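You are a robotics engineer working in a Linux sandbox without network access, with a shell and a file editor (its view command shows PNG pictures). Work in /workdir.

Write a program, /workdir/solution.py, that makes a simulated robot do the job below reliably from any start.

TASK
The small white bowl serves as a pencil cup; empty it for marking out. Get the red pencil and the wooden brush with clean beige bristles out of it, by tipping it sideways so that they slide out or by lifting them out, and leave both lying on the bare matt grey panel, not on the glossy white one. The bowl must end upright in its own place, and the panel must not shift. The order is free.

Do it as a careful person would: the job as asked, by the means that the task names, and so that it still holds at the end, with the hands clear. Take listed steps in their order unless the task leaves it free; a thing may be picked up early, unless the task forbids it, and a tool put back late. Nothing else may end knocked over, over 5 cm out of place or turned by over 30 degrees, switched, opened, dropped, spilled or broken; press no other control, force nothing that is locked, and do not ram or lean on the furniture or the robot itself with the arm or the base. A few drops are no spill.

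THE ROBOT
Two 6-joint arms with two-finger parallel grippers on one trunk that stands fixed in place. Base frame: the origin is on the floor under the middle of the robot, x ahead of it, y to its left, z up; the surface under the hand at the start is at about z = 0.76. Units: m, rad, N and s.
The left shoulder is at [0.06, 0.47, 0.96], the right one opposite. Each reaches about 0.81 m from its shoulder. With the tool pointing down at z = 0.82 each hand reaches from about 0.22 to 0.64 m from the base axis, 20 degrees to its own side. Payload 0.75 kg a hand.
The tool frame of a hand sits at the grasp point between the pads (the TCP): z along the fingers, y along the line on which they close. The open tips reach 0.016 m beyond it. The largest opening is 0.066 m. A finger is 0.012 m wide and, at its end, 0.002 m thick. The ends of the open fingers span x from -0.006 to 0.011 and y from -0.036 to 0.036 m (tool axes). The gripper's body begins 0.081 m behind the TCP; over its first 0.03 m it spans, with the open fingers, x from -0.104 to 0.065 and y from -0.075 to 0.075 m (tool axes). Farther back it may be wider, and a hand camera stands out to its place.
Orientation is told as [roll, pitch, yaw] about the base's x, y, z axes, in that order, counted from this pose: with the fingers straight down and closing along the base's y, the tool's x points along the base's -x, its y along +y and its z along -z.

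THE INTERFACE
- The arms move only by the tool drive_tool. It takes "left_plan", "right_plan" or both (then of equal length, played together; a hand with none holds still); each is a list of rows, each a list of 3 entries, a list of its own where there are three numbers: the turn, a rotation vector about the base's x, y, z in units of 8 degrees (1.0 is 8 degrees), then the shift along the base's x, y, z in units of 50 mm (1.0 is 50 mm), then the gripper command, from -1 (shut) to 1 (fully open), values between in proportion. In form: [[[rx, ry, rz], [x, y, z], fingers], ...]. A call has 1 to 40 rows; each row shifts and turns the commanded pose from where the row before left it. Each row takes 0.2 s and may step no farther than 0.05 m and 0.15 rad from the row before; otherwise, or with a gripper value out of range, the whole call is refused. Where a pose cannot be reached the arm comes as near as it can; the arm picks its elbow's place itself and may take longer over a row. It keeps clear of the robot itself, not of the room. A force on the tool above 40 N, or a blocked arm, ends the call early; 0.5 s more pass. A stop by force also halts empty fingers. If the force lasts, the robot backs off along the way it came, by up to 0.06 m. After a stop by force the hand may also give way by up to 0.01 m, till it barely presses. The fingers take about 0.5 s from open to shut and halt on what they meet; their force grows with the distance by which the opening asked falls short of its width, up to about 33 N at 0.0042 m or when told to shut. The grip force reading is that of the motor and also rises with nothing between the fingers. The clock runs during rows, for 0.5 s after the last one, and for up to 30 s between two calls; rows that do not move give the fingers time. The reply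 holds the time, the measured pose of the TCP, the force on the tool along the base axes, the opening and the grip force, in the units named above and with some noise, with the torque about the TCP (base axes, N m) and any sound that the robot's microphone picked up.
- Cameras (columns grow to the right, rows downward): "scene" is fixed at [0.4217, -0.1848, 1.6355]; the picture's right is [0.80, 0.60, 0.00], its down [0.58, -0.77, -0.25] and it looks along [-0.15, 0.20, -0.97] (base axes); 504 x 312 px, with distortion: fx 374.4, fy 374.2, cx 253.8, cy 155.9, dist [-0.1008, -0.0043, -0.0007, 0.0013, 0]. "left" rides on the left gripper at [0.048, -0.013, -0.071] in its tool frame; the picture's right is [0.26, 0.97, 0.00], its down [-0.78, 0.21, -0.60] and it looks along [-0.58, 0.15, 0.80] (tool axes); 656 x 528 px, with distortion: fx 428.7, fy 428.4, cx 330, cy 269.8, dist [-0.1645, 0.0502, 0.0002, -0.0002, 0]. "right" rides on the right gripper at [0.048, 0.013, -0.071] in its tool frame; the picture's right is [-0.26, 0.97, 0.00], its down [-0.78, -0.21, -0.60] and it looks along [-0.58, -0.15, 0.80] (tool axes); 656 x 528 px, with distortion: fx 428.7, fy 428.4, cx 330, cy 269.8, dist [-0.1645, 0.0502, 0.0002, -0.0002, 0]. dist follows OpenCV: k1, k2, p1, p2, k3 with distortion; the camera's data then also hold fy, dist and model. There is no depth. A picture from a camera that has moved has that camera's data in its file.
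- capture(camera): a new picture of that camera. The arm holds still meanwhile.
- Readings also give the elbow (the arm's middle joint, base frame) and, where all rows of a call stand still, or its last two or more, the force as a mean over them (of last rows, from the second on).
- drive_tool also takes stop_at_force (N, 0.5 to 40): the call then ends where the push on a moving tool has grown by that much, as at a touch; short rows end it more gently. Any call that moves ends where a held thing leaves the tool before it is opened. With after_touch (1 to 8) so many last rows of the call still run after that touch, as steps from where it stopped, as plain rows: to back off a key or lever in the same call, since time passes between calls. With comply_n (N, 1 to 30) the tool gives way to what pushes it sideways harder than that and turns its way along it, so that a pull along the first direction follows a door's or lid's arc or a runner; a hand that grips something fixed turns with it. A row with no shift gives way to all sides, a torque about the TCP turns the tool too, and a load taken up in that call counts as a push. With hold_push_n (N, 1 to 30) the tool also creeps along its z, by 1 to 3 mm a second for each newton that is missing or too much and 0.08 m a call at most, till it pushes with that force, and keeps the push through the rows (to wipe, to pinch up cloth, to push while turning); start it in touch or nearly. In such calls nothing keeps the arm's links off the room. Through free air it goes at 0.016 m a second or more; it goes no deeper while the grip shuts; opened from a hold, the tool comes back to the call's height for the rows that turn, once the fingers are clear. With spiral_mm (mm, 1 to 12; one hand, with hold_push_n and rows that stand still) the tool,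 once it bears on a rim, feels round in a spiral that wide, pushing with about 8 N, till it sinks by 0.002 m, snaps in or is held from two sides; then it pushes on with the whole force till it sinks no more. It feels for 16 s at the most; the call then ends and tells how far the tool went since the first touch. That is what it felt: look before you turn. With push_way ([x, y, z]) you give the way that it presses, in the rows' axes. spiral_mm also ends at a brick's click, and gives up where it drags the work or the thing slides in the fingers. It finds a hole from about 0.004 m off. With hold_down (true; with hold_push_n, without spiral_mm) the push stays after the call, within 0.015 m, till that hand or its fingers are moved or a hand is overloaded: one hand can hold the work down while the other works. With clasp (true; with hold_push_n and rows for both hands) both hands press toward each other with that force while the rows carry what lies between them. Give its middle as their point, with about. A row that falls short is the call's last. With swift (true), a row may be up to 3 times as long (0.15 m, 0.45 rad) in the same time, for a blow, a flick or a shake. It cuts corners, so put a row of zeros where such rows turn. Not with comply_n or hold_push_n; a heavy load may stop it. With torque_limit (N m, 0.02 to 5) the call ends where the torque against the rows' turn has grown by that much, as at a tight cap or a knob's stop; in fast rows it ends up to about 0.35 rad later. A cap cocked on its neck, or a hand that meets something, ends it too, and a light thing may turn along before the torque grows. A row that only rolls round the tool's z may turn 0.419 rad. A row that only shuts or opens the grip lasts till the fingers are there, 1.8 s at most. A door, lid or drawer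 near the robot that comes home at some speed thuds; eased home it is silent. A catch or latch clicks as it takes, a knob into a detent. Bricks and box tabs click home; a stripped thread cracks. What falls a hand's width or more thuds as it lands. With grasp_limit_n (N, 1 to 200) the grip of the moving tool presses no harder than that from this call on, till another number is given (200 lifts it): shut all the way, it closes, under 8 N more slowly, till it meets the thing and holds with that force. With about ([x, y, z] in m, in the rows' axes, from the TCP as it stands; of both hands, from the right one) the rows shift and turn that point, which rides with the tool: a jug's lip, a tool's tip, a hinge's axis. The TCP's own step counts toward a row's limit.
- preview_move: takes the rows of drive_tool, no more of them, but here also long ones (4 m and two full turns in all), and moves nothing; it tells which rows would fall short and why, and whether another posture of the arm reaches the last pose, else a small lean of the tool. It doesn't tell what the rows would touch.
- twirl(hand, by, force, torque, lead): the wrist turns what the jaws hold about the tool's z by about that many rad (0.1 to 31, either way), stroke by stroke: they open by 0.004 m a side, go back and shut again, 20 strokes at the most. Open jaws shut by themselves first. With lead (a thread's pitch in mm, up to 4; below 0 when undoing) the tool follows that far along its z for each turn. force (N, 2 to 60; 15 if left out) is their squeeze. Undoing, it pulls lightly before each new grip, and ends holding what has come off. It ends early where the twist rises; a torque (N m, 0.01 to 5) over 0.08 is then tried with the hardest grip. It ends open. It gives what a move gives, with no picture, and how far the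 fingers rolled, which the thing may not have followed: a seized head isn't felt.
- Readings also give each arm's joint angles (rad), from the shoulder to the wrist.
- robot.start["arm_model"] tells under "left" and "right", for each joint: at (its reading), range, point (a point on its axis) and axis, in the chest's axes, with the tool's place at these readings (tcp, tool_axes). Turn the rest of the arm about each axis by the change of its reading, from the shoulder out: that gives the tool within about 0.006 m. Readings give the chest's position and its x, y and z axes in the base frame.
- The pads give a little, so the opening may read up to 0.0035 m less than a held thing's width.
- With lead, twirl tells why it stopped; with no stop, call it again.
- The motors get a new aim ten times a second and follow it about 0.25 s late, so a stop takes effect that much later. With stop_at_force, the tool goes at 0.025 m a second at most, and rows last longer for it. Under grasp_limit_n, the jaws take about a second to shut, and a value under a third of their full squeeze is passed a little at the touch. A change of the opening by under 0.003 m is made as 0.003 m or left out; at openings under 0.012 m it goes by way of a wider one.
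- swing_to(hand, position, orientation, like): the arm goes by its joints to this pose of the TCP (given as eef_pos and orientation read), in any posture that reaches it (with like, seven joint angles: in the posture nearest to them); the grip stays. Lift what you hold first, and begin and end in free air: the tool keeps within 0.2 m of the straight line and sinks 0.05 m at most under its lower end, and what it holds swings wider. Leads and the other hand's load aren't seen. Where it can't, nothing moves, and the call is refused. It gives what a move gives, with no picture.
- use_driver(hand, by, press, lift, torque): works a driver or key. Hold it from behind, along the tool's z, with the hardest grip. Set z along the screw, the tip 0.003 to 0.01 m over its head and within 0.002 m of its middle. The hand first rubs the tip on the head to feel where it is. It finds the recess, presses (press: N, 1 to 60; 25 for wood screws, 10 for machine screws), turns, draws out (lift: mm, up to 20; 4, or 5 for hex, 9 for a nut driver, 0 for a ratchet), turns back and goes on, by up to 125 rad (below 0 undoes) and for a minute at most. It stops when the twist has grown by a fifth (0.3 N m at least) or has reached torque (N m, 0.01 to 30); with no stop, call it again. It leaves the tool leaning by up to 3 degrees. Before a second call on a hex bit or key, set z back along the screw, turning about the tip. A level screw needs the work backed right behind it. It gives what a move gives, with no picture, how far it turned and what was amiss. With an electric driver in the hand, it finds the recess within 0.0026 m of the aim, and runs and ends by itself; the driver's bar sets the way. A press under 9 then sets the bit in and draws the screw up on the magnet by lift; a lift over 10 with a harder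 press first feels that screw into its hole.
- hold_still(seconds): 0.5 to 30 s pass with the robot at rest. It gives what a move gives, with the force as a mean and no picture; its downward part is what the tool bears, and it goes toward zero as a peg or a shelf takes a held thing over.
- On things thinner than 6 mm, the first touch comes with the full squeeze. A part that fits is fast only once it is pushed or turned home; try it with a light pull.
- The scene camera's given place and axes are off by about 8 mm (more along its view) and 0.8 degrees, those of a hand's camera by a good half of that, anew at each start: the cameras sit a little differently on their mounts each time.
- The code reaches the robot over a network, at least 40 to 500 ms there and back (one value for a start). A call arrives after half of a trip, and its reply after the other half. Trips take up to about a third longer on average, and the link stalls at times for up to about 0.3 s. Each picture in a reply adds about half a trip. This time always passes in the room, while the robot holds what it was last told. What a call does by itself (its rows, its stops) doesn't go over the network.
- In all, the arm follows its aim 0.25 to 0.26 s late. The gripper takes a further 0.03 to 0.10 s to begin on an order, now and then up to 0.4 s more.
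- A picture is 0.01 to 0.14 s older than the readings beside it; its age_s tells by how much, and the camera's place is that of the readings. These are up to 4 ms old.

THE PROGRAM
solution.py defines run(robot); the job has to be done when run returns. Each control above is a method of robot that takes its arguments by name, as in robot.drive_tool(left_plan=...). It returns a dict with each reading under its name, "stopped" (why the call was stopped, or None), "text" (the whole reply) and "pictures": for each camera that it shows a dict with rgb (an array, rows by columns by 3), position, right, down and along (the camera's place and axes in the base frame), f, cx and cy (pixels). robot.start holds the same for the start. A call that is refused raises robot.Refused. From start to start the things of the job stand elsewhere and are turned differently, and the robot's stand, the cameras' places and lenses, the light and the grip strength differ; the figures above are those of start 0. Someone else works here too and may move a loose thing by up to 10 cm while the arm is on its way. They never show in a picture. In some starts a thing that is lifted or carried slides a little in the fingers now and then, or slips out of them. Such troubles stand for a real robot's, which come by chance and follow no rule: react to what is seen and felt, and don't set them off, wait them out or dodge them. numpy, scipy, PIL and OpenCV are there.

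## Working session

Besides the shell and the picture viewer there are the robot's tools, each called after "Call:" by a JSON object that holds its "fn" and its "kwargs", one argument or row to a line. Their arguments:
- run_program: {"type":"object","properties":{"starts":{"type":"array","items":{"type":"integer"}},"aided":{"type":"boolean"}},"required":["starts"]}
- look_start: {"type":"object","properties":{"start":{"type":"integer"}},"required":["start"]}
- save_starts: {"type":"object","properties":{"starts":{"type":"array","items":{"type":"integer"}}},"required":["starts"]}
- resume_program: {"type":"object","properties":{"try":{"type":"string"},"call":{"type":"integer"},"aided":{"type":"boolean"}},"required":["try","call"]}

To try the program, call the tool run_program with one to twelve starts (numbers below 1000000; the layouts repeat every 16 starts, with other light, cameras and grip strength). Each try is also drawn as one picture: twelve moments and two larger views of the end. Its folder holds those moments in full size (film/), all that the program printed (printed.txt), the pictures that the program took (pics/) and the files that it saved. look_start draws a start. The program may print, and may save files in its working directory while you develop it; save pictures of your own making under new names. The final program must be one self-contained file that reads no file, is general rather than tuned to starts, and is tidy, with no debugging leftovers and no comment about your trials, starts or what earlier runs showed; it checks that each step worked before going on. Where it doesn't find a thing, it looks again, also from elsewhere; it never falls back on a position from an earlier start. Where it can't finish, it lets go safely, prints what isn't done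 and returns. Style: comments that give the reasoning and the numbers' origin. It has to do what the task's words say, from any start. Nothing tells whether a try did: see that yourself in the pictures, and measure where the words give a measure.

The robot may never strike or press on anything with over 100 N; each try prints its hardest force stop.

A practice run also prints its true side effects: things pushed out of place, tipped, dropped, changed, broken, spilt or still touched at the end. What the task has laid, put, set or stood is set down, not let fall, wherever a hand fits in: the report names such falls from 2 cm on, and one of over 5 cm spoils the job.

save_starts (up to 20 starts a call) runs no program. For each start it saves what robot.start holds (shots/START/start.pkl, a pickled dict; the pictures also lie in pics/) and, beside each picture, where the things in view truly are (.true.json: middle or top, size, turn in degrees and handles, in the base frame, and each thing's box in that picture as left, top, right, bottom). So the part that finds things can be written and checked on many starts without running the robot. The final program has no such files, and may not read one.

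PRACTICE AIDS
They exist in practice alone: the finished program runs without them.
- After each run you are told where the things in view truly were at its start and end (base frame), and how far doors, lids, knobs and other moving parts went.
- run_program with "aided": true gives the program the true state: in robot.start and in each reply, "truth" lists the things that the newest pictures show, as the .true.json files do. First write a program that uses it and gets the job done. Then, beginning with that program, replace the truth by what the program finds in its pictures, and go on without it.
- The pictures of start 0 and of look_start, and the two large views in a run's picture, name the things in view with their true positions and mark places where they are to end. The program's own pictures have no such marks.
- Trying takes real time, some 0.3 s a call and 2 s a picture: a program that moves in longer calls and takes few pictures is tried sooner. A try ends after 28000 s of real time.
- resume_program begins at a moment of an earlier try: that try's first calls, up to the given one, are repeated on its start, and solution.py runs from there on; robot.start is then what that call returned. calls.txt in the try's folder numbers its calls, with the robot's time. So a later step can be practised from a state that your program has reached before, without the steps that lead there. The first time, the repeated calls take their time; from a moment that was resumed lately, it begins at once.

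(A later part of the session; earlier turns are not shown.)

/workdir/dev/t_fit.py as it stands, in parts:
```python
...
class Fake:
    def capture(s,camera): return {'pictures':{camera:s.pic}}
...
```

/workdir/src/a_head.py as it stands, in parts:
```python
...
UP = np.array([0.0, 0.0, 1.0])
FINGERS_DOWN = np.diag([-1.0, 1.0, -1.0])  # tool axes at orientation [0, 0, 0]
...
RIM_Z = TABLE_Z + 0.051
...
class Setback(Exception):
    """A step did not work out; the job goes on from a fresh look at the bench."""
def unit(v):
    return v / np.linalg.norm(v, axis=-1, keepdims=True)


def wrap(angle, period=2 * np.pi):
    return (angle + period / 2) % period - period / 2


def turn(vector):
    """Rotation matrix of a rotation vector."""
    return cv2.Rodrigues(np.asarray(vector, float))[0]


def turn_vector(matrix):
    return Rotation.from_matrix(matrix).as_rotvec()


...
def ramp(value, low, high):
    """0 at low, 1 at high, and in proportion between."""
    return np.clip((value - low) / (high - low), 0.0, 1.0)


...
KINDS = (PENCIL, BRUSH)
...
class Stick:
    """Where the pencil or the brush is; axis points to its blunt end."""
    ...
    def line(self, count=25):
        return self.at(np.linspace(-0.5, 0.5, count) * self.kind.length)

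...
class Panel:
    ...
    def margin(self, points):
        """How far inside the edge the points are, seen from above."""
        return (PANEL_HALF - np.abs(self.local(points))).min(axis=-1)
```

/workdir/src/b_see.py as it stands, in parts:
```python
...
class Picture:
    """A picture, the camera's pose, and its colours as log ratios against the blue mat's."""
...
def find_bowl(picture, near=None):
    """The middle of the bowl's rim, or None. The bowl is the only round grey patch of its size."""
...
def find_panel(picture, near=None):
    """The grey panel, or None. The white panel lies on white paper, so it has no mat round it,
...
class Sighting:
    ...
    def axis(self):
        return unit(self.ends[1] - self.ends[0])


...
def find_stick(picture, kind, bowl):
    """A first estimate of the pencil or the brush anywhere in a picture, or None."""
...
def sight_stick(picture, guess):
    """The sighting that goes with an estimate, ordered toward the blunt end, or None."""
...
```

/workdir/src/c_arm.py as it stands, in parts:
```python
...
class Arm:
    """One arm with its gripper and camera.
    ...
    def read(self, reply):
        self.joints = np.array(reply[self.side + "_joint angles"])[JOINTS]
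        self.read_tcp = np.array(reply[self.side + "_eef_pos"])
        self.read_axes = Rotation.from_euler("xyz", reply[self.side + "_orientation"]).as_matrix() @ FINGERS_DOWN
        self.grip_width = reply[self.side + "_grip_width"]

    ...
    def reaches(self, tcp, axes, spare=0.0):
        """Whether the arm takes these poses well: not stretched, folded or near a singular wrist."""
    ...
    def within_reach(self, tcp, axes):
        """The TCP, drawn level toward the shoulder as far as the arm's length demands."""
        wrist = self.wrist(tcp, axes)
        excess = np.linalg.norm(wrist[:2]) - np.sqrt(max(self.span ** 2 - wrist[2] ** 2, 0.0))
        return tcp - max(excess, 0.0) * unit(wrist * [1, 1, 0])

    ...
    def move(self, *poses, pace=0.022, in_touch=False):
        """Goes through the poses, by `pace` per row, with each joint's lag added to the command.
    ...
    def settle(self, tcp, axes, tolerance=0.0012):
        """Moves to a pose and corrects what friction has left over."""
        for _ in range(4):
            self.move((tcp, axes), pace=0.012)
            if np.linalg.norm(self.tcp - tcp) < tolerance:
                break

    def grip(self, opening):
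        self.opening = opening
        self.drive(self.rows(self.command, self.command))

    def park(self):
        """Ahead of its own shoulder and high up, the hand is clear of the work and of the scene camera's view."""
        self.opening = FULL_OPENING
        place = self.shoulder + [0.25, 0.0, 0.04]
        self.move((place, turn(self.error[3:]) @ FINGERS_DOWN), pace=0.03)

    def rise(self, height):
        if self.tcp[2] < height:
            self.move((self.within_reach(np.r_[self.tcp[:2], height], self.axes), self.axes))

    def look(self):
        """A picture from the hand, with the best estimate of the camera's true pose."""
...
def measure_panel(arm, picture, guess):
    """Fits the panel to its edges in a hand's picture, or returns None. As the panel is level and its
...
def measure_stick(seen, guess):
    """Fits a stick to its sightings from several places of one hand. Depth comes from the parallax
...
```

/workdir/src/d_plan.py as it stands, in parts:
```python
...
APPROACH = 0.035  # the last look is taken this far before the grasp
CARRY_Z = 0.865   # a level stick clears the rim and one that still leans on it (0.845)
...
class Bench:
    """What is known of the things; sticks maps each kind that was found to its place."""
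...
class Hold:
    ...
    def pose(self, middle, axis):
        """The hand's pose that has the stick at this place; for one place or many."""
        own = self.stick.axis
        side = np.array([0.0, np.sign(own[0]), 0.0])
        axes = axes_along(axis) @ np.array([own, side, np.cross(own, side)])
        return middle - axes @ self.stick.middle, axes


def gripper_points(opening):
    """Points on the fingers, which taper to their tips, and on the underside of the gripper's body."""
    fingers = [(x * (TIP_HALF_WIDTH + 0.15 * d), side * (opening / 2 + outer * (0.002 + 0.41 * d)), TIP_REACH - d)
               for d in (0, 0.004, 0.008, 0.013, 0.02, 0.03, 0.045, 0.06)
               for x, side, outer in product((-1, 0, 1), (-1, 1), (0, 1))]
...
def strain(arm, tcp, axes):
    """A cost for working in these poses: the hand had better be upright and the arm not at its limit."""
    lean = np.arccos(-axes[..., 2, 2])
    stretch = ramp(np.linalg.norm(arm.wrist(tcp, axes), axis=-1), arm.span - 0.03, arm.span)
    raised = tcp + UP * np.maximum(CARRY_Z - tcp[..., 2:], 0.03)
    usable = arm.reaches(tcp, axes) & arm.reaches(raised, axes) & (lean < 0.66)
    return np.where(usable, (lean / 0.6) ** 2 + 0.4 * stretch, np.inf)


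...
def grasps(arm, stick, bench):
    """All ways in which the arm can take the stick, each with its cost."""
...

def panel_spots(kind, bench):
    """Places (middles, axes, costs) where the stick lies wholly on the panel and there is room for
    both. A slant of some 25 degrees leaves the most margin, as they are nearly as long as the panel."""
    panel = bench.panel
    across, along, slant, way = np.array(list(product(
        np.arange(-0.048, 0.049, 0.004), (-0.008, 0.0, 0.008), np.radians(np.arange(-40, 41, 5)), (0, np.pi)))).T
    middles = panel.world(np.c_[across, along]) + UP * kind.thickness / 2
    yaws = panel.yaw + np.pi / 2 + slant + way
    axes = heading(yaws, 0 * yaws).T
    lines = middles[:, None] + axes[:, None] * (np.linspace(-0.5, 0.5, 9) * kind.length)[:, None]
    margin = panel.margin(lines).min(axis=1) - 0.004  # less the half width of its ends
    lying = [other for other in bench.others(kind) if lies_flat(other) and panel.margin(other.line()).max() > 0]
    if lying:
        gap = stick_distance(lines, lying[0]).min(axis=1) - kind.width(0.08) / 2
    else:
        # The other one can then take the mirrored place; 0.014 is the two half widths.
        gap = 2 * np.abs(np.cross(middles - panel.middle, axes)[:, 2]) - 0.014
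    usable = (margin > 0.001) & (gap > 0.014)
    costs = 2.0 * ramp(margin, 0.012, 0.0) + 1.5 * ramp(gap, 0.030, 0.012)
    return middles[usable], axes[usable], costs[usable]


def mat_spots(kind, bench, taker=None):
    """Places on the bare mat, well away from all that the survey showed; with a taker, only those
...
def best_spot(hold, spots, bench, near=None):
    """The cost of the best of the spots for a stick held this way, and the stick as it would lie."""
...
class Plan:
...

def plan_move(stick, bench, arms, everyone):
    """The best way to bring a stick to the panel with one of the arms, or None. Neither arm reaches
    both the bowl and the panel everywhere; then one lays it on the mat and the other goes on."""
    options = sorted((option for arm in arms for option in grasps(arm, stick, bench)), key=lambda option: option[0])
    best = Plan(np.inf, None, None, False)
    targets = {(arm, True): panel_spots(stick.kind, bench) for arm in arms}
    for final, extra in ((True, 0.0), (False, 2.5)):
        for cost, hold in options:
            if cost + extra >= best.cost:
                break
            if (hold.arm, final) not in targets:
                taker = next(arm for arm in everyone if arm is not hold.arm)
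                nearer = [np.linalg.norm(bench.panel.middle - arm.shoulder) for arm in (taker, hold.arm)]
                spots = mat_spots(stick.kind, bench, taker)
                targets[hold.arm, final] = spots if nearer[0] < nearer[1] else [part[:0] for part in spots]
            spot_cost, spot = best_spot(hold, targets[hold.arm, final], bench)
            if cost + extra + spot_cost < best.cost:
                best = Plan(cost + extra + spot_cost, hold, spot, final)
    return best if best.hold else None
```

View /workdir/start0/pics/000_scene.png

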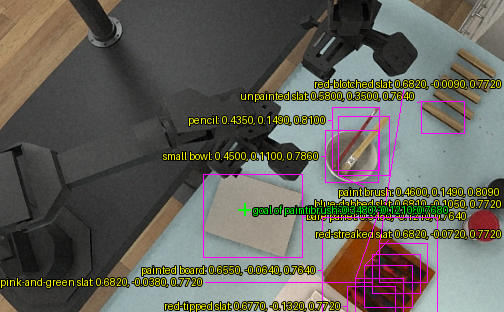

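```bash
cd /workdir && cat dev/t_fit.py dev/an4.py dev/exp2.py; ls runs runs/004_start0 runs/004_start0/pics; cat shots/0/pics/*scene.true.json | head -c 3000
```

```text
import sys,json,pickle,time,glob; sys.path.insert(0,'dev')
exec(''.join(open(f'src/{n}.py').read() for n in ('a_head','b_see','c_arm')))
from kin0 import R2rpy
np.set_printoptions(precision=1,suppress=True,linewidth=200)
class Fake:
    def capture(s,camera): return {'pictures':{camera:s.pic}}
for n in (0,5):
    log,start=pickle.load(open(f'runs/004_start{n}/exp2.pkl','rb'))
    rob=Fake(); rob.start=pickle.load(open(f'shots/{n}/start.pkl','rb'))
    T={t['name']:t for t in log[0]['truth'] if 'centre' in t}
    sc=Picture(log[0]['pic']); pan=find_panel(sc); bowl=find_bowl(sc); sticks=[find_stick(sc,k,bowl) for k in KINDS]
    for side in ('right','left'):
        a=Arm(rob,side)
        for e in log:
            if e['side']==side and e['tag'].startswith('panel'):
                rob.pic=e['pic']; p=a.look(); t0=time.time(); m=measure_panel(a,p,pan); a.levelled=True
                print(n,side,e['tag'],a.mount_shift*1e3,m and ((m.middle-T['bare panel']['centre'])[:2]*1e3,round(np.degrees(wrap(m.yaw-np.radians(T['bare panel']['yaw']),np.pi)),1)),a.error[2:3]*1e3,np.degrees(a.error[3:]),round(time.time()-t0,2))
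    pics=[]
    for e in log:
        if e['tag'].startswith('bowl'): rob.pic=e['pic']; pics.append(a.look())
    print('bowl',[(find_bowl(p,bowl)-T['small bowl']['centre'])[:2]*1e3 for p in pics])
    for st,name in zip(sticks,('pencil','paint brush')):
        ss=[sight_stick(p,st) for p in pics]
        print([s and (round(s.length*1e3),s.whole,round(s.width*1e3,1)) for s in ss])
        for idx in ((0,1,4),(1,2,3,4),(2,3,1),(0,1,2,3,4,5)):
            m,c=measure_stick([ss[i] for i in idx],st)
            print(name,idx,(m.middle-T[name]['centre'])*1e3,np.degrees([np.arctan2(m.axis[1],m.axis[0]),np.arcsin(m.axis[2])]),round(c,1))
import sys,json; sys.path.insert(0,'dev')
from an2 import *
def truth(s):
    seen={}
    for c in ['scene','left','right']:
        for t in json.load(open(f'shots/{s}/pics/000_{c}.true.json'))['things']:
            if 'top' in t and t['name']=='bare panel': seen['top']=t
            elif 'centre' in t and 'size' in t: seen[t['name']]=t
    return seen
if __name__=='__main__':
    ims=[]
    for s in range(16,56):
        d=pickle.load(open(f'shots/{s}/start.pkl','rb')); T=truth(s); p=d['pictures']['scene']
        if s<34: print(s,T['top']['top'],T['top']['yaw'],T['small bowl']['centre'],p['position'],p['f'],d['left_eef_pos'])
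        xs,ys=np.meshgrid(np.arange(0.75,0.15,-0.003),np.arange(0.33,-0.42,-0.003),indexing='ij')
        uv=proj(p,np.stack([xs,ys,0*xs+0.768],-1).reshape(-1,3)).reshape(xs.shape+(2,)).astype(np.float32)
        im=cv2.remap(p['rgb'],uv,None,cv2.INTER_LINEAR)[:,:,::-1].copy(); cv2.putText(im,str(s),(3,15),0,0.5,(0,255,255),1); ims.append(im)
    cv2.imwrite('view/a.png',np.vstack([np.hstack(ims[i:i+7]) for i in range(0,35,7)]))
def run(robot):
    log=[]
    L,Rt=Arm(robot,'left'),Arm(robot,'right')
    def snap(a,tag):
        r=robot.capture(camera=a.side if a else 'scene')
        log.append(dict(tag=tag,side=a.side if a else 'scene',pic=list(r['pictures'].values())[0],p=a and a.pr,R=a and a.Rr,q=a and a.q,w=a and a.r[a.side+'_grip_width'],truth=r['truth']))
        return r
    Rt.go([0.3,-0.42,1.0],pose(0)); L.go([0.3,0.42,1.0],pose(0))
    r=snap(None,'scene')
    P=np.array([t['top'] for t in thing(r,'bare panel') if 'top' in t][0]); B=np.array(thing(r,'small bowl')[0]['centre'])
    d=np.radians
    for yaw,pitch,h in ((0,0,0.2),(0,0,0.12),(60,0,0.14),(120,0,0.14),(-40,0,0.14),(0,-15,0.14),(0,15,0.14),(60,20,0.14),(60,0,0.07)):
        R=pose(d(yaw),d(pitch)); Rt.go(P+[0,0,h]+0.03*R[:,0]*[1,1,0],R); snap(Rt,f'panel {yaw} {pitch} {h}')
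    Rt.go(Rt.p+[0,0,0.1],Rt.R); Rt.go([0.3,-0.42,1.0],pose(0))
    for yaw,pitch,h,back in ((-90,0,0.2,0.08),(-90,0,0.14,0.08),(-60,0,0.14,0.08),(-120,0,0.14,0.08),(-90,10,0.10,0.08),(-90,10,0.085,0.08)):
        R=pose(d(yaw),d(pitch)); L.go(B+[0,back,h],R); snap(L,f'bowl {yaw} {pitch} {h}')
    for g in (0,-1,1):
        L.go(L.p,L.R,g); snap(L,f'grip {g}')
    L.go(L.p+[0,0,0.08],L.R)
    S=np.array([0.06,0.47,0]); u=(P-S)*[1,1,0]; dist=np.linalg.norm(u); u/=dist
    for dy,pitch,h in ((0,10,0.2),(0,20,0.12),(-30,20,0.14),(30,20,0.14)):
        R=pose(np.arctan2(u[1],u[0])+d(dy),d(pitch)); L.go(S+u*min(dist-0.05,0.60)+[0,0,0.768+h],R); snap(L,f'panel {dy} {pitch} {h}')
    pickle.dump((log,{k:v for k,v in robot.start.items() if k!='pictures'}),open('exp2.pkl','wb'))
runs:
002_start0
003_start0
003_start5
004_start0
004_start3
004_start5

runs/004_start0:
calls.txt
exp2.pkl
film
film.png
pics
printed.txt
solution.py

runs/004_start0/pics:
000_left.json
000_left.png
000_right.json
000_right.png
000_scene.json
000_scene.png
004_scene.json
004_scene.png
006_right.json
006_right.png
009_right.json
009_right.png
011_right.json
011_right.png
014_right.json
014_right.png
017_right.json
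017_right.png
019_right.json
019_right.png
021_right.json
021_right.png
024_right.json
024_right.png
026_right.json
026_right.png
032_left.json
032_left.png
034_left.json
034_left.png
036_left.json
036_left.png
039_left.json
039_left.png
041_left.json
041_left.png
043_left.json
043_left.png
046_left.json
046_left.png
048_left.json
048_left.png
050_left.json
050_left.png
054_left.json
054_left.png
057_left.json
057_left.png
059_left.json
059_left.png
062_left.json
062_left.png
{"time_s": 0.0, "things": [{"name": "pencil", "centre": [0.435, 0.149, 0.81], "size": [0.172, 0.008, 0.008], "yaw": -90.0, "tilt": 23, "foot_top_z": [0.778, 0.842], "box": [332, 107, 379, 170]}, {"name": "bare panel", "top": [0.348, -0.121, 0.768], "size": [0.14, 0.18], "yaw": -72.0}, {"name": "paint brush", "centre": [0.46, 0.149, 0.809], "size": [0.165, 0.019, 0.009], "yaw": -93.0, "tilt": 20, "foot_top_z": [0.776, 0.842], "box": [338, 116, 389, 175]}, {"name": "bare panel", "centre": [0.348, -0.121, 0.764], "size": [0.149, 0.191, 0.008], "yaw": -70.0, "tilt": 0, "foot_top_z": [0.76, 0.768], "box": [203, 174, 302, 257]}, {"name": "small bowl", "centre": [0.45, 0.11, 0.786], "size": [0.12, 0.117, 0.051], "yaw": -90.0, "tilt": 0, "foot_top_z": [0.76, 0.811], "box": [325, 130, 378, 182]}, {"name": "painted board", "centre": [0.655, -0.064, 0.764], "size": [0.17, 0.2, 0.008], "yaw": -91.0, "tilt": 0, "foot_top_z": [0.76, 0.768], "box": [322, 217, 437, 324]}, {"name": "unpainted slat", "centre": [0.58, 0.35, 0.764], "size": [0.022, 0.11, 0.008], "yaw": -89.0, "tilt": 0, "foot_top_z": [0.76, 0.768], "box": [421, 101, 464, 133]}, {"name": "pink-and-green slat", "centre": [0.682, -0.038, 0.772], "size": [0.021, 0.11, 0.008], "yaw": -90.0, "tilt": 0, "foot_top_z": [0.768, 0.776], "box": [372, 254, 420, 293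]}, {"name": "red-streaked slat", "centre": [0.682, -0.072, 0.772], "size": [0.022, 0.11, 0.008], "yaw": -92.0, "tilt": 0, "foot_top_z": [0.768, 0.776], "box": [364, 265, 412, 307]}, {"name": "blue-dabbed slat", "centre": [0.681, -0.105, 0.772], "size": [0.021, 0.11, 0.008], "yaw": -91.0, "tilt": 0, "foot_top_z": [0.768, 0.776], "box": [355, 278, 403, 319]}, {"name": "red-blotched slat", "centre": [0.682, -0.009, 0.772], "size": [0.021, 0.11, 0.008], "yaw": -88.0, "tilt": 0, "foot_top_z": [0.768, 0.776], "box": [379, 243, 427, 282]}, {"name": "red-tipped slat", "centre": [0.677, -0.132, 0.772], "size": [0.022, 0.11, 0.008], "yaw": -92.0, "tilt": 0, "foot_top_z": [0.768, 0.776], "box": [347, 286, 395, 324]}]}
```

```bash
cd /workdir && cat > src/e_job.py <<'EOF'
# ---------------------------------------------------------------------------- the job

ROUNDS = 12  # two moves do the job; the rest are for hand-overs, slips and things that were moved


def viewpoint(arm, target, yaw, distance, aside=0.0):
    """A pose, as upright and as near this yaw as the arm allows, from which its camera sees the
    target on the line between the fingertips, which is 0.5 rad off the tool's z."""
    sight = arm.mount + distance * np.array([-np.sin(0.5), 0.0, np.cos(0.5)]) + [0.0, aside, 0.0]
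    outward = unit((target - arm.shoulder) * [1, 1, 0])
    options = product(np.radians(np.arange(-180, 180, 15)), np.radians(np.arange(-20, 41, 5)))
    for swing, lean in sorted(options, key=lambda option: abs(option[0]) + 2 * abs(option[1])):
        axes = turn(lean * np.cross(outward, UP)) @ turn((yaw + swing) * UP) @ FINGERS_DOWN
        tcp = target - axes @ sight
        if tcp[2] > CARRY_Z + 0.02 and arm.reaches(tcp, axes, spare=0.005):
            return tcp, axes
    raise Setback(f"the {arm.side} hand cannot look at {np.round(target, 2)}")


def yaw_of(axes):
    return np.arctan2(-axes[0, 1], axes[1, 1])


class Job:
    def __init__(self, robot):
        self.robot = robot
        self.arms = [Arm(robot, side) for side in ("left", "right")]
        self.laid = set()      # set down on the panel by hand, as opposed to having fallen there
        self.failures = {}     # per kind and arm, so that another way is tried next

    def survey(self):
        """Finds all things with the hands parked."""
        for arm in self.arms:
            arm.park()
        picture = Picture(self.robot.capture(camera="scene")["pictures"]["scene"])
        bowl, panel = find_bowl(picture), find_panel(picture)
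        if bowl is None or panel is None:
            raise Setback("the bowl or the panel is not in sight")
        sticks = {kind: find_stick(picture, kind, bowl) for kind in KINDS}
        return Bench(picture, panel, bowl, {kind: stick for kind, stick in sticks.items() if stick})

    def is_done(self, kind, bench):
        stick = bench.sticks.get(kind)
        return kind in self.laid and stick is not None and bench.panel.margin(stick.line()).min() > 0

    def choose(self, bench, kinds):
        plans = []
        for kind, arm in product(kinds, self.arms):
            plan = kind in bench.sticks and plan_move(bench.sticks[kind], bench, arm, self.arms)
            if plan:
                plans.append((plan.cost + 1.5 * self.failures.get((kind, arm), 0), plan))
        if not plans:
            raise Setback("no way was found to take what is left")
        return min(plans, key=lambda pair: pair[0])[1]

    def inspect_panel(self, arm, bench, yaw):
        """Measures the panel with this hand, which also tells how the hand truly stands."""
        panel = bench.panel
        for _ in range(1 if arm.levelled else 2):
            arm.move(viewpoint(arm, panel.middle, yaw, 0.29))
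            panel = measure_panel(arm, arm.look(), panel)
            if panel is None:
                raise Setback("the hand does not see the panel where it was")
            arm.levelled = True
        return replace(bench, panel=panel)

    def inspect_sticks(self, arm, bench, kind, yaw):
        """Measures the stick and what is near it from two places 8 cm apart."""
        pictures, sticks = [], dict(bench.sticks)
        for aside in (-0.04, 0.04):
            arm.move(viewpoint(arm, sticks[kind].middle, yaw, 0.21, aside))
            pictures.append(arm.look())
        seen = {}
        for other, guess in bench.sticks.items():
            seen[other] = [sight_stick(picture, guess) for picture in pictures]
            if all(seen[other]):
                sticks[other], misfit = measure_stick(seen[other], guess)
                note("fit", other.name, sticks[other], misfit, seen[other])
        if not all(seen[kind]):
            raise Setback(f"the hand does not see the {kind.name} where it was")
        bowls = [bowl for bowl in (find_bowl(picture, bench.bowl) for picture in pictures) if bowl is not None]
        note("bowls", bowls)
        return replace(bench, sticks=sticks, bowl=np.mean(bowls, axis=0) if bowls else bench.bowl), seen[kind]

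    def take(self, hold, bench, seen):
        arm, kind = hold.arm, hold.stick.kind
        stick = bench.sticks[kind]
        tcp, axes = hold.pose(stick.middle, stick.axis)
        above = tcp - APPROACH * axes[:, 2]
        arm.move((arm.within_reach(above - 0.03 * axes[:, 2], axes), axes), (above, axes), pace=0.015)
        sighting = sight_stick(arm.look(), stick)
        if sighting is None:
            raise Setback(f"the {kind.name} is no longer under the hand")
        stick, misfit = measure_stick(seen + [sighting], stick)
        note("close fit", kind.name, stick, misfit, [sighting])
        if misfit > 12:
            raise Setback(f"the {kind.name} has moved")
        tcp, axes = hold.pose(stick.middle, stick.axis)
        arm.opening = hold.opening
        arm.settle(tcp - 0.02 * axes[:, 2], axes)
        arm.move((tcp, axes), pace=0.007, in_touch=True)
        note("at grasp", (arm.tcp - tcp) @ axes, np.degrees(turn_vector(axes.T @ arm.axes)))
        arm.grip(0.0)
        note("grip", arm.grip_width)
        if arm.grip_width < 0.003:
            raise Setback(f"the fingers missed the {kind.name}")
        middle = (stick.middle - arm.tcp) @ arm.axes * [1, 0, 1]
        return replace(hold, stick=Stick(kind, middle, unit(stick.axis @ arm.axes * [1, 0, 1])))

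    def carry(self, hold, spot):
        """Straight up till the stick is out of the bowl, then level and over to above the spot."""
        arm = hold.arm
        stick = hold.placed(arm.tcp, arm.axes)
        lifted = arm.tcp + UP * max(RIM_Z + 0.015 - stick.line(2)[:, 2].min(), 0.0)
        arm.move((arm.within_reach(lifted, arm.axes), arm.axes), pace=0.012)
        poses = [hold.pose(np.r_[place.middle[:2], CARRY_Z], unit(place.axis * [1, 1, 0])) for place in (stick, spot)]
        arm.move(*[(arm.within_reach(tcp, axes), axes) for tcp, axes in poses], pace=0.018)
        if arm.grip_width < 0.003:
            raise Setback(f"the {stick.kind.name} has slipped out")

    def lay(self, hold, spot):
        arm = hold.arm
        tcp, axes = hold.pose(spot.middle, spot.axis)
        tips = tcp + gripper_points(0.01)[0] @ axes.T
        tcp = tcp + UP * max(spot.middle[2] - spot.kind.thickness / 2 + 0.001 - tips[:, 2].min(), 0.0)
        arm.settle(tcp + 0.015 * UP, axes)
        arm.move((tcp, axes), pace=0.005, in_touch=True)
        note("at release", arm.tcp - tcp, hold.placed(arm.tcp, arm.axes))
        arm.grip(hold.opening)
        arm.move((arm.within_reach(arm.tcp - 0.03 * axes[:, 2], axes), axes), pace=0.01)

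    def move_stick(self, plan, bench):
        arm, kind = plan.hold.arm, plan.hold.stick.kind
        note("plan", plan)
        bench = self.inspect_panel(arm, bench, yaw_of(plan.hold.pose(plan.spot.middle, plan.spot.axis)[1]))
        note("panel", bench.panel, arm.error)
        stick = bench.sticks[kind]
        bench, seen = self.inspect_sticks(arm, bench, kind, yaw_of(plan.hold.pose(stick.middle, stick.axis)[1]))
        plan = plan_move(bench.sticks[kind], bench, arm, self.arms)
        if plan is None:
            raise Setback(f"the {arm.side} hand has no room at the {kind.name}")
        note("plan", plan)
        self.laid.discard(kind)
        hold = self.take(plan.hold, bench, seen)
        self.carry(hold, plan.spot)
        note("hover", measure_panel(arm, arm.look(), bench.panel), arm.error)
        self.lay(hold, plan.spot)
        if plan.final:
            self.laid.add(kind)

    def run(self):
        left = KINDS
        for _ in range(ROUNDS):
            plan = None
            try:
                bench = self.survey()
                note("survey", bench.panel, bench.bowl, *bench.sticks.values())
                left = [kind for kind in KINDS if not self.is_done(kind, bench)]
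                if not left:
                    print("The pencil and the brush lie on the grey panel.")
                    return
                plan = self.choose(bench, left)
                self.move_stick(plan, bench)
            except (Setback, self.robot.Refused) as trouble:
                print("Setback:", trouble)
                if plan:
                    key = plan.hold.stick.kind, plan.hold.arm
                    self.failures[key] = self.failures.get(key, 0) + 1
                if sum(self.failures.values()) > 2 or plan is None:
                    break
            for arm in self.arms:
                arm.rise(CARRY_Z + 0.04)
        print("Not done:", ", ".join(kind.name for kind in left))


def run(robot):
    Job(robot).run()
EOF
python - <<'EOF'
import re
p='/workdir/src/d_plan.py'; s=open(p).read()
s=s.replace('''        return middle - axes @ self.stick.middle, axes

''','''        return middle - axes @ self.stick.middle, axes

    def placed(self, tcp, axes):
        """Where the stick is with the hand in this pose."""
        return Stick(self.stick.kind, tcp + axes @ self.stick.middle, axes @ self.stick.axis)

''',1)
s=s.replace("lean = np.arccos(-axes[..., 2, 2])","lean = np.arccos(np.minimum(-axes[..., 2, 2], 1.0))")
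s=s.replace("def panel_spots(kind, bench):","def panel_spots(kind, bench, arm):")
s=s.replace('''    usable = (margin > 0.001) & (gap > 0.014)
    costs = 2.0 * ramp(margin, 0.012, 0.0) + 1.5 * ramp(gap, 0.030, 0.012)
''','''    usable = (margin > 0.001) & (gap > 0.014)
    costs = 2.0 * ramp(margin, 0.012, 0.0) + 1.5 * ramp(gap, 0.030, 0.012)
    if not lying:
        # The first takes the far side if it can, which leaves the easier side to the second.
        costs += 0.8 * ((middles - panel.middle) @ (arm.shoulder - panel.middle) > 0)
''')
i=s.index('def plan_move')
s=s[:i]+'''def plan_move(stick, bench, arm, arms):
    """The best way to bring a stick to the panel with this arm, or None. Neither arm reaches both the
    bowl and the panel everywhere; then one lays it on the mat, and the other, if nearer, goes on."""
    options = sorted(grasps(arm, stick, bench), key=lambda option: option[0])
    taker = next(other for other in arms if other is not arm)
    mine, theirs = (np.linalg.norm(bench.panel.middle - each.shoulder) for each in (arm, taker))
    best = Plan(np.inf, None, None, False)
    for final, extra in ((True, 0.0), (False, 2.5)):
        if not options or options[0][0] + extra >= best.cost or (not final and mine < theirs):
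            break
        spots = panel_spots(stick.kind, bench, arm) if final else mat_spots(stick.kind, bench, taker)
        for cost, hold in options:
            if cost + extra >= best.cost:
                break
            spot_cost, spot = best_spot(hold, spots, bench)
            if cost + extra + spot_cost < best.cost:
                best = Plan(cost + extra + spot_cost, hold, spot, final)
    return best if best.hold else None


'''
open(p,'w').write(s)
EOF
cat > dev/spy.py <<'EOF'


# ======================= development only
import pickle, traceback, time as _time
def _fmt(a):
    if isinstance(a, Stick):
        return f"[{a.kind.name[:3]} {np.round(a.middle*1e3,1)} yaw {np.degrees(np.arctan2(a.axis[1],a.axis[0])):.1f} rise {np.degrees(np.arcsin(a.axis[2])):.1f}]"
    if isinstance(a, Panel):
        return f"[panel {np.round(a.middle[:2]*1e3,1)} yaw {np.degrees(wrap(a.yaw,np.pi)):.1f}]"
    if isinstance(a, Plan):
        h=a.hold
        return f"[{h.arm.side} c={a.cost:.1f} final={a.final} s={-h.stick.middle@h.stick.axis*1e3:.0f} way={np.sign(h.stick.axis[0]):.0f} lean={np.degrees(np.arcsin(h.stick.axis[2])):.0f} -> {_fmt(a.spot)}]"
    if isinstance(a, Sighting):
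        return f"<{a.length*1e3:.0f} w{a.width*1e3:.1f} {int(a.whole[0])}{int(a.whole[1])}>"
    if isinstance(a, (list,tuple)):
        return ' '.join(_fmt(b) for b in a)
    if isinstance(a, np.ndarray):
        if a.shape==(6,): return f"{np.round(a[:3]*1e3,1)} {np.round(np.degrees(a[3:]),2)}"
        return str(np.round(a*1e3,1)) if np.abs(a).max()<1 else str(np.round(a,1))
    if isinstance(a, (float,np.floating)):
        return f"{a:.4f}" if abs(a)<0.1 else f"{a:.1f}"
    return str(a)
_notes=open('notes.txt','w')
def note(*a):
    _notes.write(f"{_spy.n:3d} "+_fmt(a)+"\n"); _notes.flush()
class Spy:
    def __init__(s, robot):
        s.r=robot; s.start=robot.start; s.Refused=robot.Refused; s.log=[]; s.n=0; s.last={}
    def __getattr__(s, name):
        f=getattr(s.r,name)
        def call(**k):
            s.n+=1
            try: r=f(**k)
            except Exception as e:
                s.log.append((name,k,('refused',str(e)))); raise
            s.log.append((name,k,r))
            if r.get('stopped'): note('STOPPED',r['stopped'],r['text'][:300].replace('\n',' | '))
            if 'sound' in r.get('text','') or 'heard' in r.get('text',''): note('SOUND',[l for l in r['text'].split('\n') if 'sound' in l or 'heard' in l])
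            if name=='capture':
                for t in r.get('truth',[]):
                    if t['name'] in('pencil','paint brush','small bowl','bare panel') and 'centre' in t and 'size' in t:
                        v=(tuple(t['centre']),t['yaw'],t.get('tilt'))
                        if s.last.get(t['name'])!=v: s.last[t['name']]=v; note('   TRUE',t['name'],*v[0:1].__class__(np.array(x) for x in v[0:1]),v[1],v[2],str(t.get('foot_top_z')))
            return r
        return call
_run=run
def run(robot):
    global _spy
    _spy=Spy(robot); t0=_time.process_time()
    try: _run(_spy)
    except Exception: traceback.print_exc(); note(traceback.format_exc())
    note('cpu',_time.process_time()-t0)
    pickle.dump((robot.start,_spy.log),open('log.pkl','wb'))
EOF
cat > dev/build.sh <<'EOF'
#!/bin/bash
cd /workdir
cat src/a_head.py src/b_see.py src/c_arm.py src/d_plan.py src/e_job.py dev/spy.py > solution.py
python -m py_compile solution.py
EOF
chmod +x dev/build.sh; dev/build.sh
```

```text
(no output)
```

Call:
{"fn": "run_program", "kwargs": {
  "starts": [0],
  "aided": true
}}

```text
start 0: the program ran to its end; ended at 242 s after 102 calls; force stops 0; side effects: none; picture: runs/007_start0/film.png
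truly, at the start (base frame, m): pencil middle [0.435, 0.149, 0.81], turned -90.0 degrees; bare panel top [0.348, -0.121, 0.768], turned -72.0 degrees; paint brush middle [0.46, 0.149, 0.809], turned -93.0 degrees; bare panel middle [0.348, -0.121, 0.764], turned -70.0 degrees; small bowl middle [0.45, 0.11, 0.786], turned -90.0 degrees; painted board middle [0.655, -0.064, 0.764], turned -91.0 degrees; unpainted slat middle [0.58, 0.35, 0.764], turned -89.0 degrees; pink-and-green slat middle [0.682, -0.038, 0.772], turned -90.0 degrees; red-streaked slat middle [0.682, -0.072, 0.772], turned -92.0 degrees; blue-dabbed slat middle [0.681, -0.105, 0.772], turned -91.0 degrees; red-blotched slat middle [0.682, -0.009, 0.772], turned -88.0 degrees; red-tipped slat middle [0.677, -0.132, 0.772], turned -92.0 degrees
truly, at the end (base frame, m): pencil middle [0.344, -0.106, 0.772], turned -4.0 degrees; bare panel top [0.348, -0.121, 0.768], turned -72.0 degrees; paint brush middle [0.309, 0.057, 0.764], turned -125.0 degrees; bare panel middle [0.348, -0.121, 0.764], turned -70.0 degrees; small bowl middle [0.45, 0.111, 0.786], turned -88.0 degrees; painted board middle [0.655, -0.064, 0.764], turned -91.0 degrees; red-blotched slat middle [0.682, -0.009, 0.772], turned -88.0 degrees; pink-and-green slat middle [0.682, -0.038, 0.772], turned -90.0 degrees; red-streaked slat middle [0.682, -0.072, 0.772], turned -92.0 degrees; unpainted slat middle [0.58, 0.446, 0.764], turned -87.0 degrees; unpainted slat middle [0.586, 0.494, 0.764], turned -90.0 degrees; blue-dabbed slat middle [0.681, -0.105, 0.772], turned -91.0 degrees; unpainted slat middle [0.58, 0.542, 0.764], turned -91.0 degrees; red-tipped slat middle [0.677, -0.132, 0.772], turned -92.0 degrees; unpainted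 slat middle [0.586, 0.398, 0.764], turned -90.0 degrees; unpainted slat middle [0.58, 0.35, 0.764], turned -89.0 degrees
Setback: the left arm stopped: stopped in row 4 (left hand): the held thing left the tool; the commanded pose is now the measured one
Setback: the hand does not see the brush where it was
Setback: the hand does not see the brush where it was
Not done: brush
```

```bash
cd /workdir && cat runs/007_start0/notes.txt; ls runs/007_start0/pics; head -c 1500 runs/007_start0/calls.txt
```

```text
  3    TRUE pencil [435. 149. 810.] -90.0 23 [0.778, 0.842]
  3    TRUE paint brush [460. 149. 809.] -93.0 20 [0.776, 0.842]
  3    TRUE bare panel [ 348. -121.  764.] -70.0 0 [0.76, 0.768]
  3 survey [panel [ 366. -114.] yaw -72.0] [472. 118. 811.] [pen [456.6 161.  811. ] yaw 89.3 rise 20.3] [bru [482. 160. 811.] yaw 85.7 rise 20.3]
  3 plan [left c=2.0 final=True s=38 way=-1 lean=-20 -> [bru [358.6 -91.2 772. ] yaw 173.0 rise 0.0]]
  6    TRUE small bowl [450. 110. 786.] -90.0 0 [0.76, 0.811]
  8 panel [panel [ 349.4 -117.2] yaw -68.9] [ 0.   0.  -0.2] [ 1.31 -3.05  0.  ]
 13 fit pencil [pen [435.4 154.1 808. ] yaw 92.7 rise 18.1] 1.9 <138 w6.3 01> <139 w6.7 11>
 13 fit brush [bru [461.3 150.5 810.1] yaw 89.1 rise 18.3] 2.5 <118 w14.0 11> <118 w13.6 11>
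 13 bowls [450. 120. 811.] [452. 116. 811.]
 13 plan [left c=2.3 final=True s=48 way=-1 lean=-20 -> [bru [340.8 -94.8 772. ] yaw 176.1 rise 0.0]]
 15 close fit brush [bru [462.7 151.5 811.1] yaw 89.4 rise 18.7] 3.0 <81 w14.7 01>
 20 at grasp [-2.5  2.4  1. ] [-445.2 -290.1 -286. ]
 21 grip 0.0146
 22 STOPPED stopped in row 4 (left hand): the held thing left the tool; the commanded pose is now the measured one time: 53.0 | left_eef_pos: [0.4628, 0.1982, 0.8761] | left_orientation: [0.043, 0.037, 1.573] | left_force: [8.0, -5.1, 2.4] | left_ft_torque: [0.26, 0.19, 0.0] | left_grip_width: 0.0 | left_grip_force: 25.4 | left_joint angles: [0.571, 0.557, 0.0, 1.381, 0.059, 1.222, 2.121] | left_elbow: [0.2361, 0.3571, 1.1831] | 
 26    TRUE pencil [434. 149. 810.] -88.0 23 [0.778, 0.842]
 26    TRUE paint brush [456. 154. 809.] -96.0 28 [0.767, 0.852]
 26 survey [panel [ 366. -114.] yaw -72.0] [472. 118. 811.] [pen [455.7 160.  811. ] yaw 91.1 rise 20.3] [bru [478.3 166.2 811. ] yaw 82.7 rise 20.3]
 26 plan [left c=2.3 final=True s=38 way=-1 lean=-20 -> [pen [358.6 -91.2 771.8] yaw 173.0 rise 0.0]]
 29    TRUE small bowl [451. 110. 786.] -88.0 0 [0.76, 0.811]
 29 panel [panel [ 350.8 -117.5] yaw -68.6] [0.  0.  0.1] [ 1.36 -3.11 -0.  ]
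 34 fit pencil [pen [434.2 154.  809.3] yaw 94.8 rise 18.4] 1.6 <137 w6.3 11> <138 w6.5 11>
 34 fit brush [bru [456.3 156.6 811. ] yaw 85.9 rise 27.0] 1.9 <125 w15.0 11> <123 w14.4 11>
 34 bowls [450. 122. 811.] [452. 116. 811.]
 34 plan [left c=3.5 final=True s=43 way=-1 lean=-20 -> [pen [342.  -95.2 771.8] yaw 176.4 rise 0.0]]
 36 close fit pencil [pen [436.3 156.1 809.7] yaw 94.9 rise 18.5] 2.1 <66 w6.7 01>
 40 at grasp [ 1.8  0.3 -3.1] [  27.7  514.  -251.6]
 41 grip 0.0061
 45    TRUE pencil [343. -98. 864.] -5.0 11 [0.859, 0.87]
 45 hover [panel [ 350.2 -113.1] yaw -68.6] [0.  0.  2.8] [ 0.95 -3.    0.01]
 50 at release [ 1.7 -3.1 12.6] [pen [343.7 -97.6 788.4] yaw 177.3 rise -0.1]
 56    TRUE pencil [ 344. -106.  772.] -4.0 18 [0.767, 0.777]
 56 survey [panel [ 366. -114.] yaw -72.0] [472. 118. 811.] [pen [362.  -99.4 768. ] yaw 175.4 rise 0.0] [bru [478.1 166.1 811. ] yaw 82.6 rise 20.3]
 56 plan [left c=4.5 final=False s=-19 way=-1 lean=-10 -> [bru [315.  60. 764.] yaw 60.0 rise 0.0]]
 58 panel [panel [ 352.8 -107.9] yaw -68.3] [ 0.   0.  -0.7] [ 0.79 -3.38  0.02]
 62 fit brush [bru [457.7 155.5 809.2] yaw 86.3 rise 26.0] 2.3 <123 w14.6 11> <122 w14.3 11>
 62 bowls [452. 120. 811.] [454. 116. 811.]
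 62 plan [left c=4.9 final=False s=-9 way=-1 lean=-10 -> [bru [315.  60. 764.] yaw 60.0 rise 0.0]]
 64 close fit brush [bru [455.8 156.4 810. ] yaw 86.7 rise 26.7] 4.5 <120 w14.1 11>
 69 at grasp [-0.8  1.3  3.1] [ 59.2  74.9 -68.4]
 70 grip 0.0139
 73    TRUE paint brush [315.  56. 875.] -122.0 1 [0.869, 0.88]
 73    TRUE small bowl [450. 111. 786.] -88.0 0 [0.76, 0.811]
 73 hover None [ 0.   0.  -0.7] [ 0.79 -3.38  0.02]
 78 at release [-2.7  2.1  0.1] [bru [312.2  62.1 773.8] yaw 60.1 rise -0.2]
 84    TRUE paint brush [309.  57. 764.] -125.0 0 [0.759, 0.769]
 84 survey [panel [ 366. -114.] yaw -72.0] [472. 120. 811.] [pen [361.2 -99.5 768. ] yaw 175.4 rise 0.0] [bru [328.3  64.  768. ] yaw 53.8 rise -0.0]
 84 plan [right c=0.6 final=True s=-25 way=-1 lean=0 -> [bru [ 377.1 -148.2  772. ] yaw -177.0 rise 0.0]]
 88 panel [panel [ 347.3 -125.1] yaw -71.3] [ 0.   0.  -2.2] [-0.76 -1.41 -0.  ]
 96 survey [panel [ 366. -114.] yaw -72.0] [472. 120. 811.] [pen [362.  -99.5 768. ] yaw 175.5 rise 0.0] [bru [327.8  64.4 768. ] yaw 53.0 rise -0.0]
 96 plan [right c=0.5 final=True s=-25 way=-1 lean=0 -> [bru [ 377.1 -148.2  772. ] yaw -177.0 rise 0.0]]
 98 panel [panel [ 347.  -124.4] yaw -71.2] [ 0.   0.  -2.5] [-0.7  -1.32 -0.  ]
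102 cpu 13.6
000_left.json
000_left.png
000_right.json
000_right.png
000_scene.json
000_scene.png
004_scene.json
004_scene.png
008_left.json
008_left.png
010_left.json
010_left.png
014_left.json
014_left.png
017_left.json
017_left.png
020_left.json
020_left.png
034_scene.json
034_scene.png
038_left.json
038_left.png
043_left.json
043_left.png
045_left.json
045_left.png
048_left.json
048_left.png
060_left.json
060_left.png
073_scene.json
073_scene.png
076_left.json
076_left.png
078_left.json
078_left.png
080_left.json
080_left.png
083_left.json
083_left.png
093_left.json
093_left.png
106_scene.json
106_scene.png
108_right.json
108_right.png
111_right.json
111_right.png
113_right.json
113_right.png
115_right.json
115_right.png
120_scene.json
120_scene.png
122_right.json
122_right.png
125_right.json
125_right.png
127_right.json
127_right.png
1 3.0 s drive_tool
2 6.7 s drive_tool
3 7.1 s capture
4 18.2 s drive_tool
5 19.8 s drive_tool
6 20.1 s capture
7 21.7 s drive_tool
8 22.1 s capture
9 31.3 s drive_tool
10 36.0 s drive_tool
11 36.4 s capture
12 38.3 s drive_tool
13 38.7 s capture
14 42.3 s drive_tool
15 42.7 s capture
16 44.3 s drive_tool
17 45.6 s drive_tool
18 46.6 s drive_tool
19 47.8 s drive_tool
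20 49.4 s drive_tool
21 50.6 s drive_tool
22 53.0 s drive_tool
23 54.3 s drive_tool
24 58.2 s drive_tool
25 59.5 s drive_tool
26 59.9 s capture
27 71.0 s drive_tool
28 72.5 s drive_tool
29 72.9 s capture
30 82.2 s drive_tool
31 87.3 s drive_tool
32 87.7 s capture
33 89.6 s drive_tool
34 90.0 s capture
35 93.7 s drive_tool
36 94.1 s capture
37 95.6 s drive_tool
38 96.7 s drive_tool
39 97.8 s drive_tool
40 99.3 s drive_tool
41 100.8 s drive_tool
42 102.5 s drive_tool
43 111.4 s drive_tool
44 120.1 s drive_tool
45 120.5 s capture
46 122.9 s drive_tool
47 124.0 s drive_tool
48 125.1 s drive_tool
49 126.1 s drive_tool
50 127.7 s drive_tool
51 129.0 s drive_tool
52 130.7 s drive_tool
53 132.4 s drive_tool
54 139.3 s drive_tool
55 140.4 s drive_tool
56 140.8 s capture
57 149.1 s drive_tool
58 149.4 s capture
59 153.2 s drive_tool
60 153.6 s capture
61 155.6 s drive_tool
62 155.9 s capture
63 159.9 s drive_tool
64 160.3 s capture
65 162.2 s drive_tool
66 163.3 s drive_tool
67 164.5 s drive_tool
68 165.6 s drive_tool
69 167.6 s drive_tool
70 168.9 s drive_tool
71 171.0 s drive_tool
72 175.3 s drive_tool
73 175.7 s capture
```

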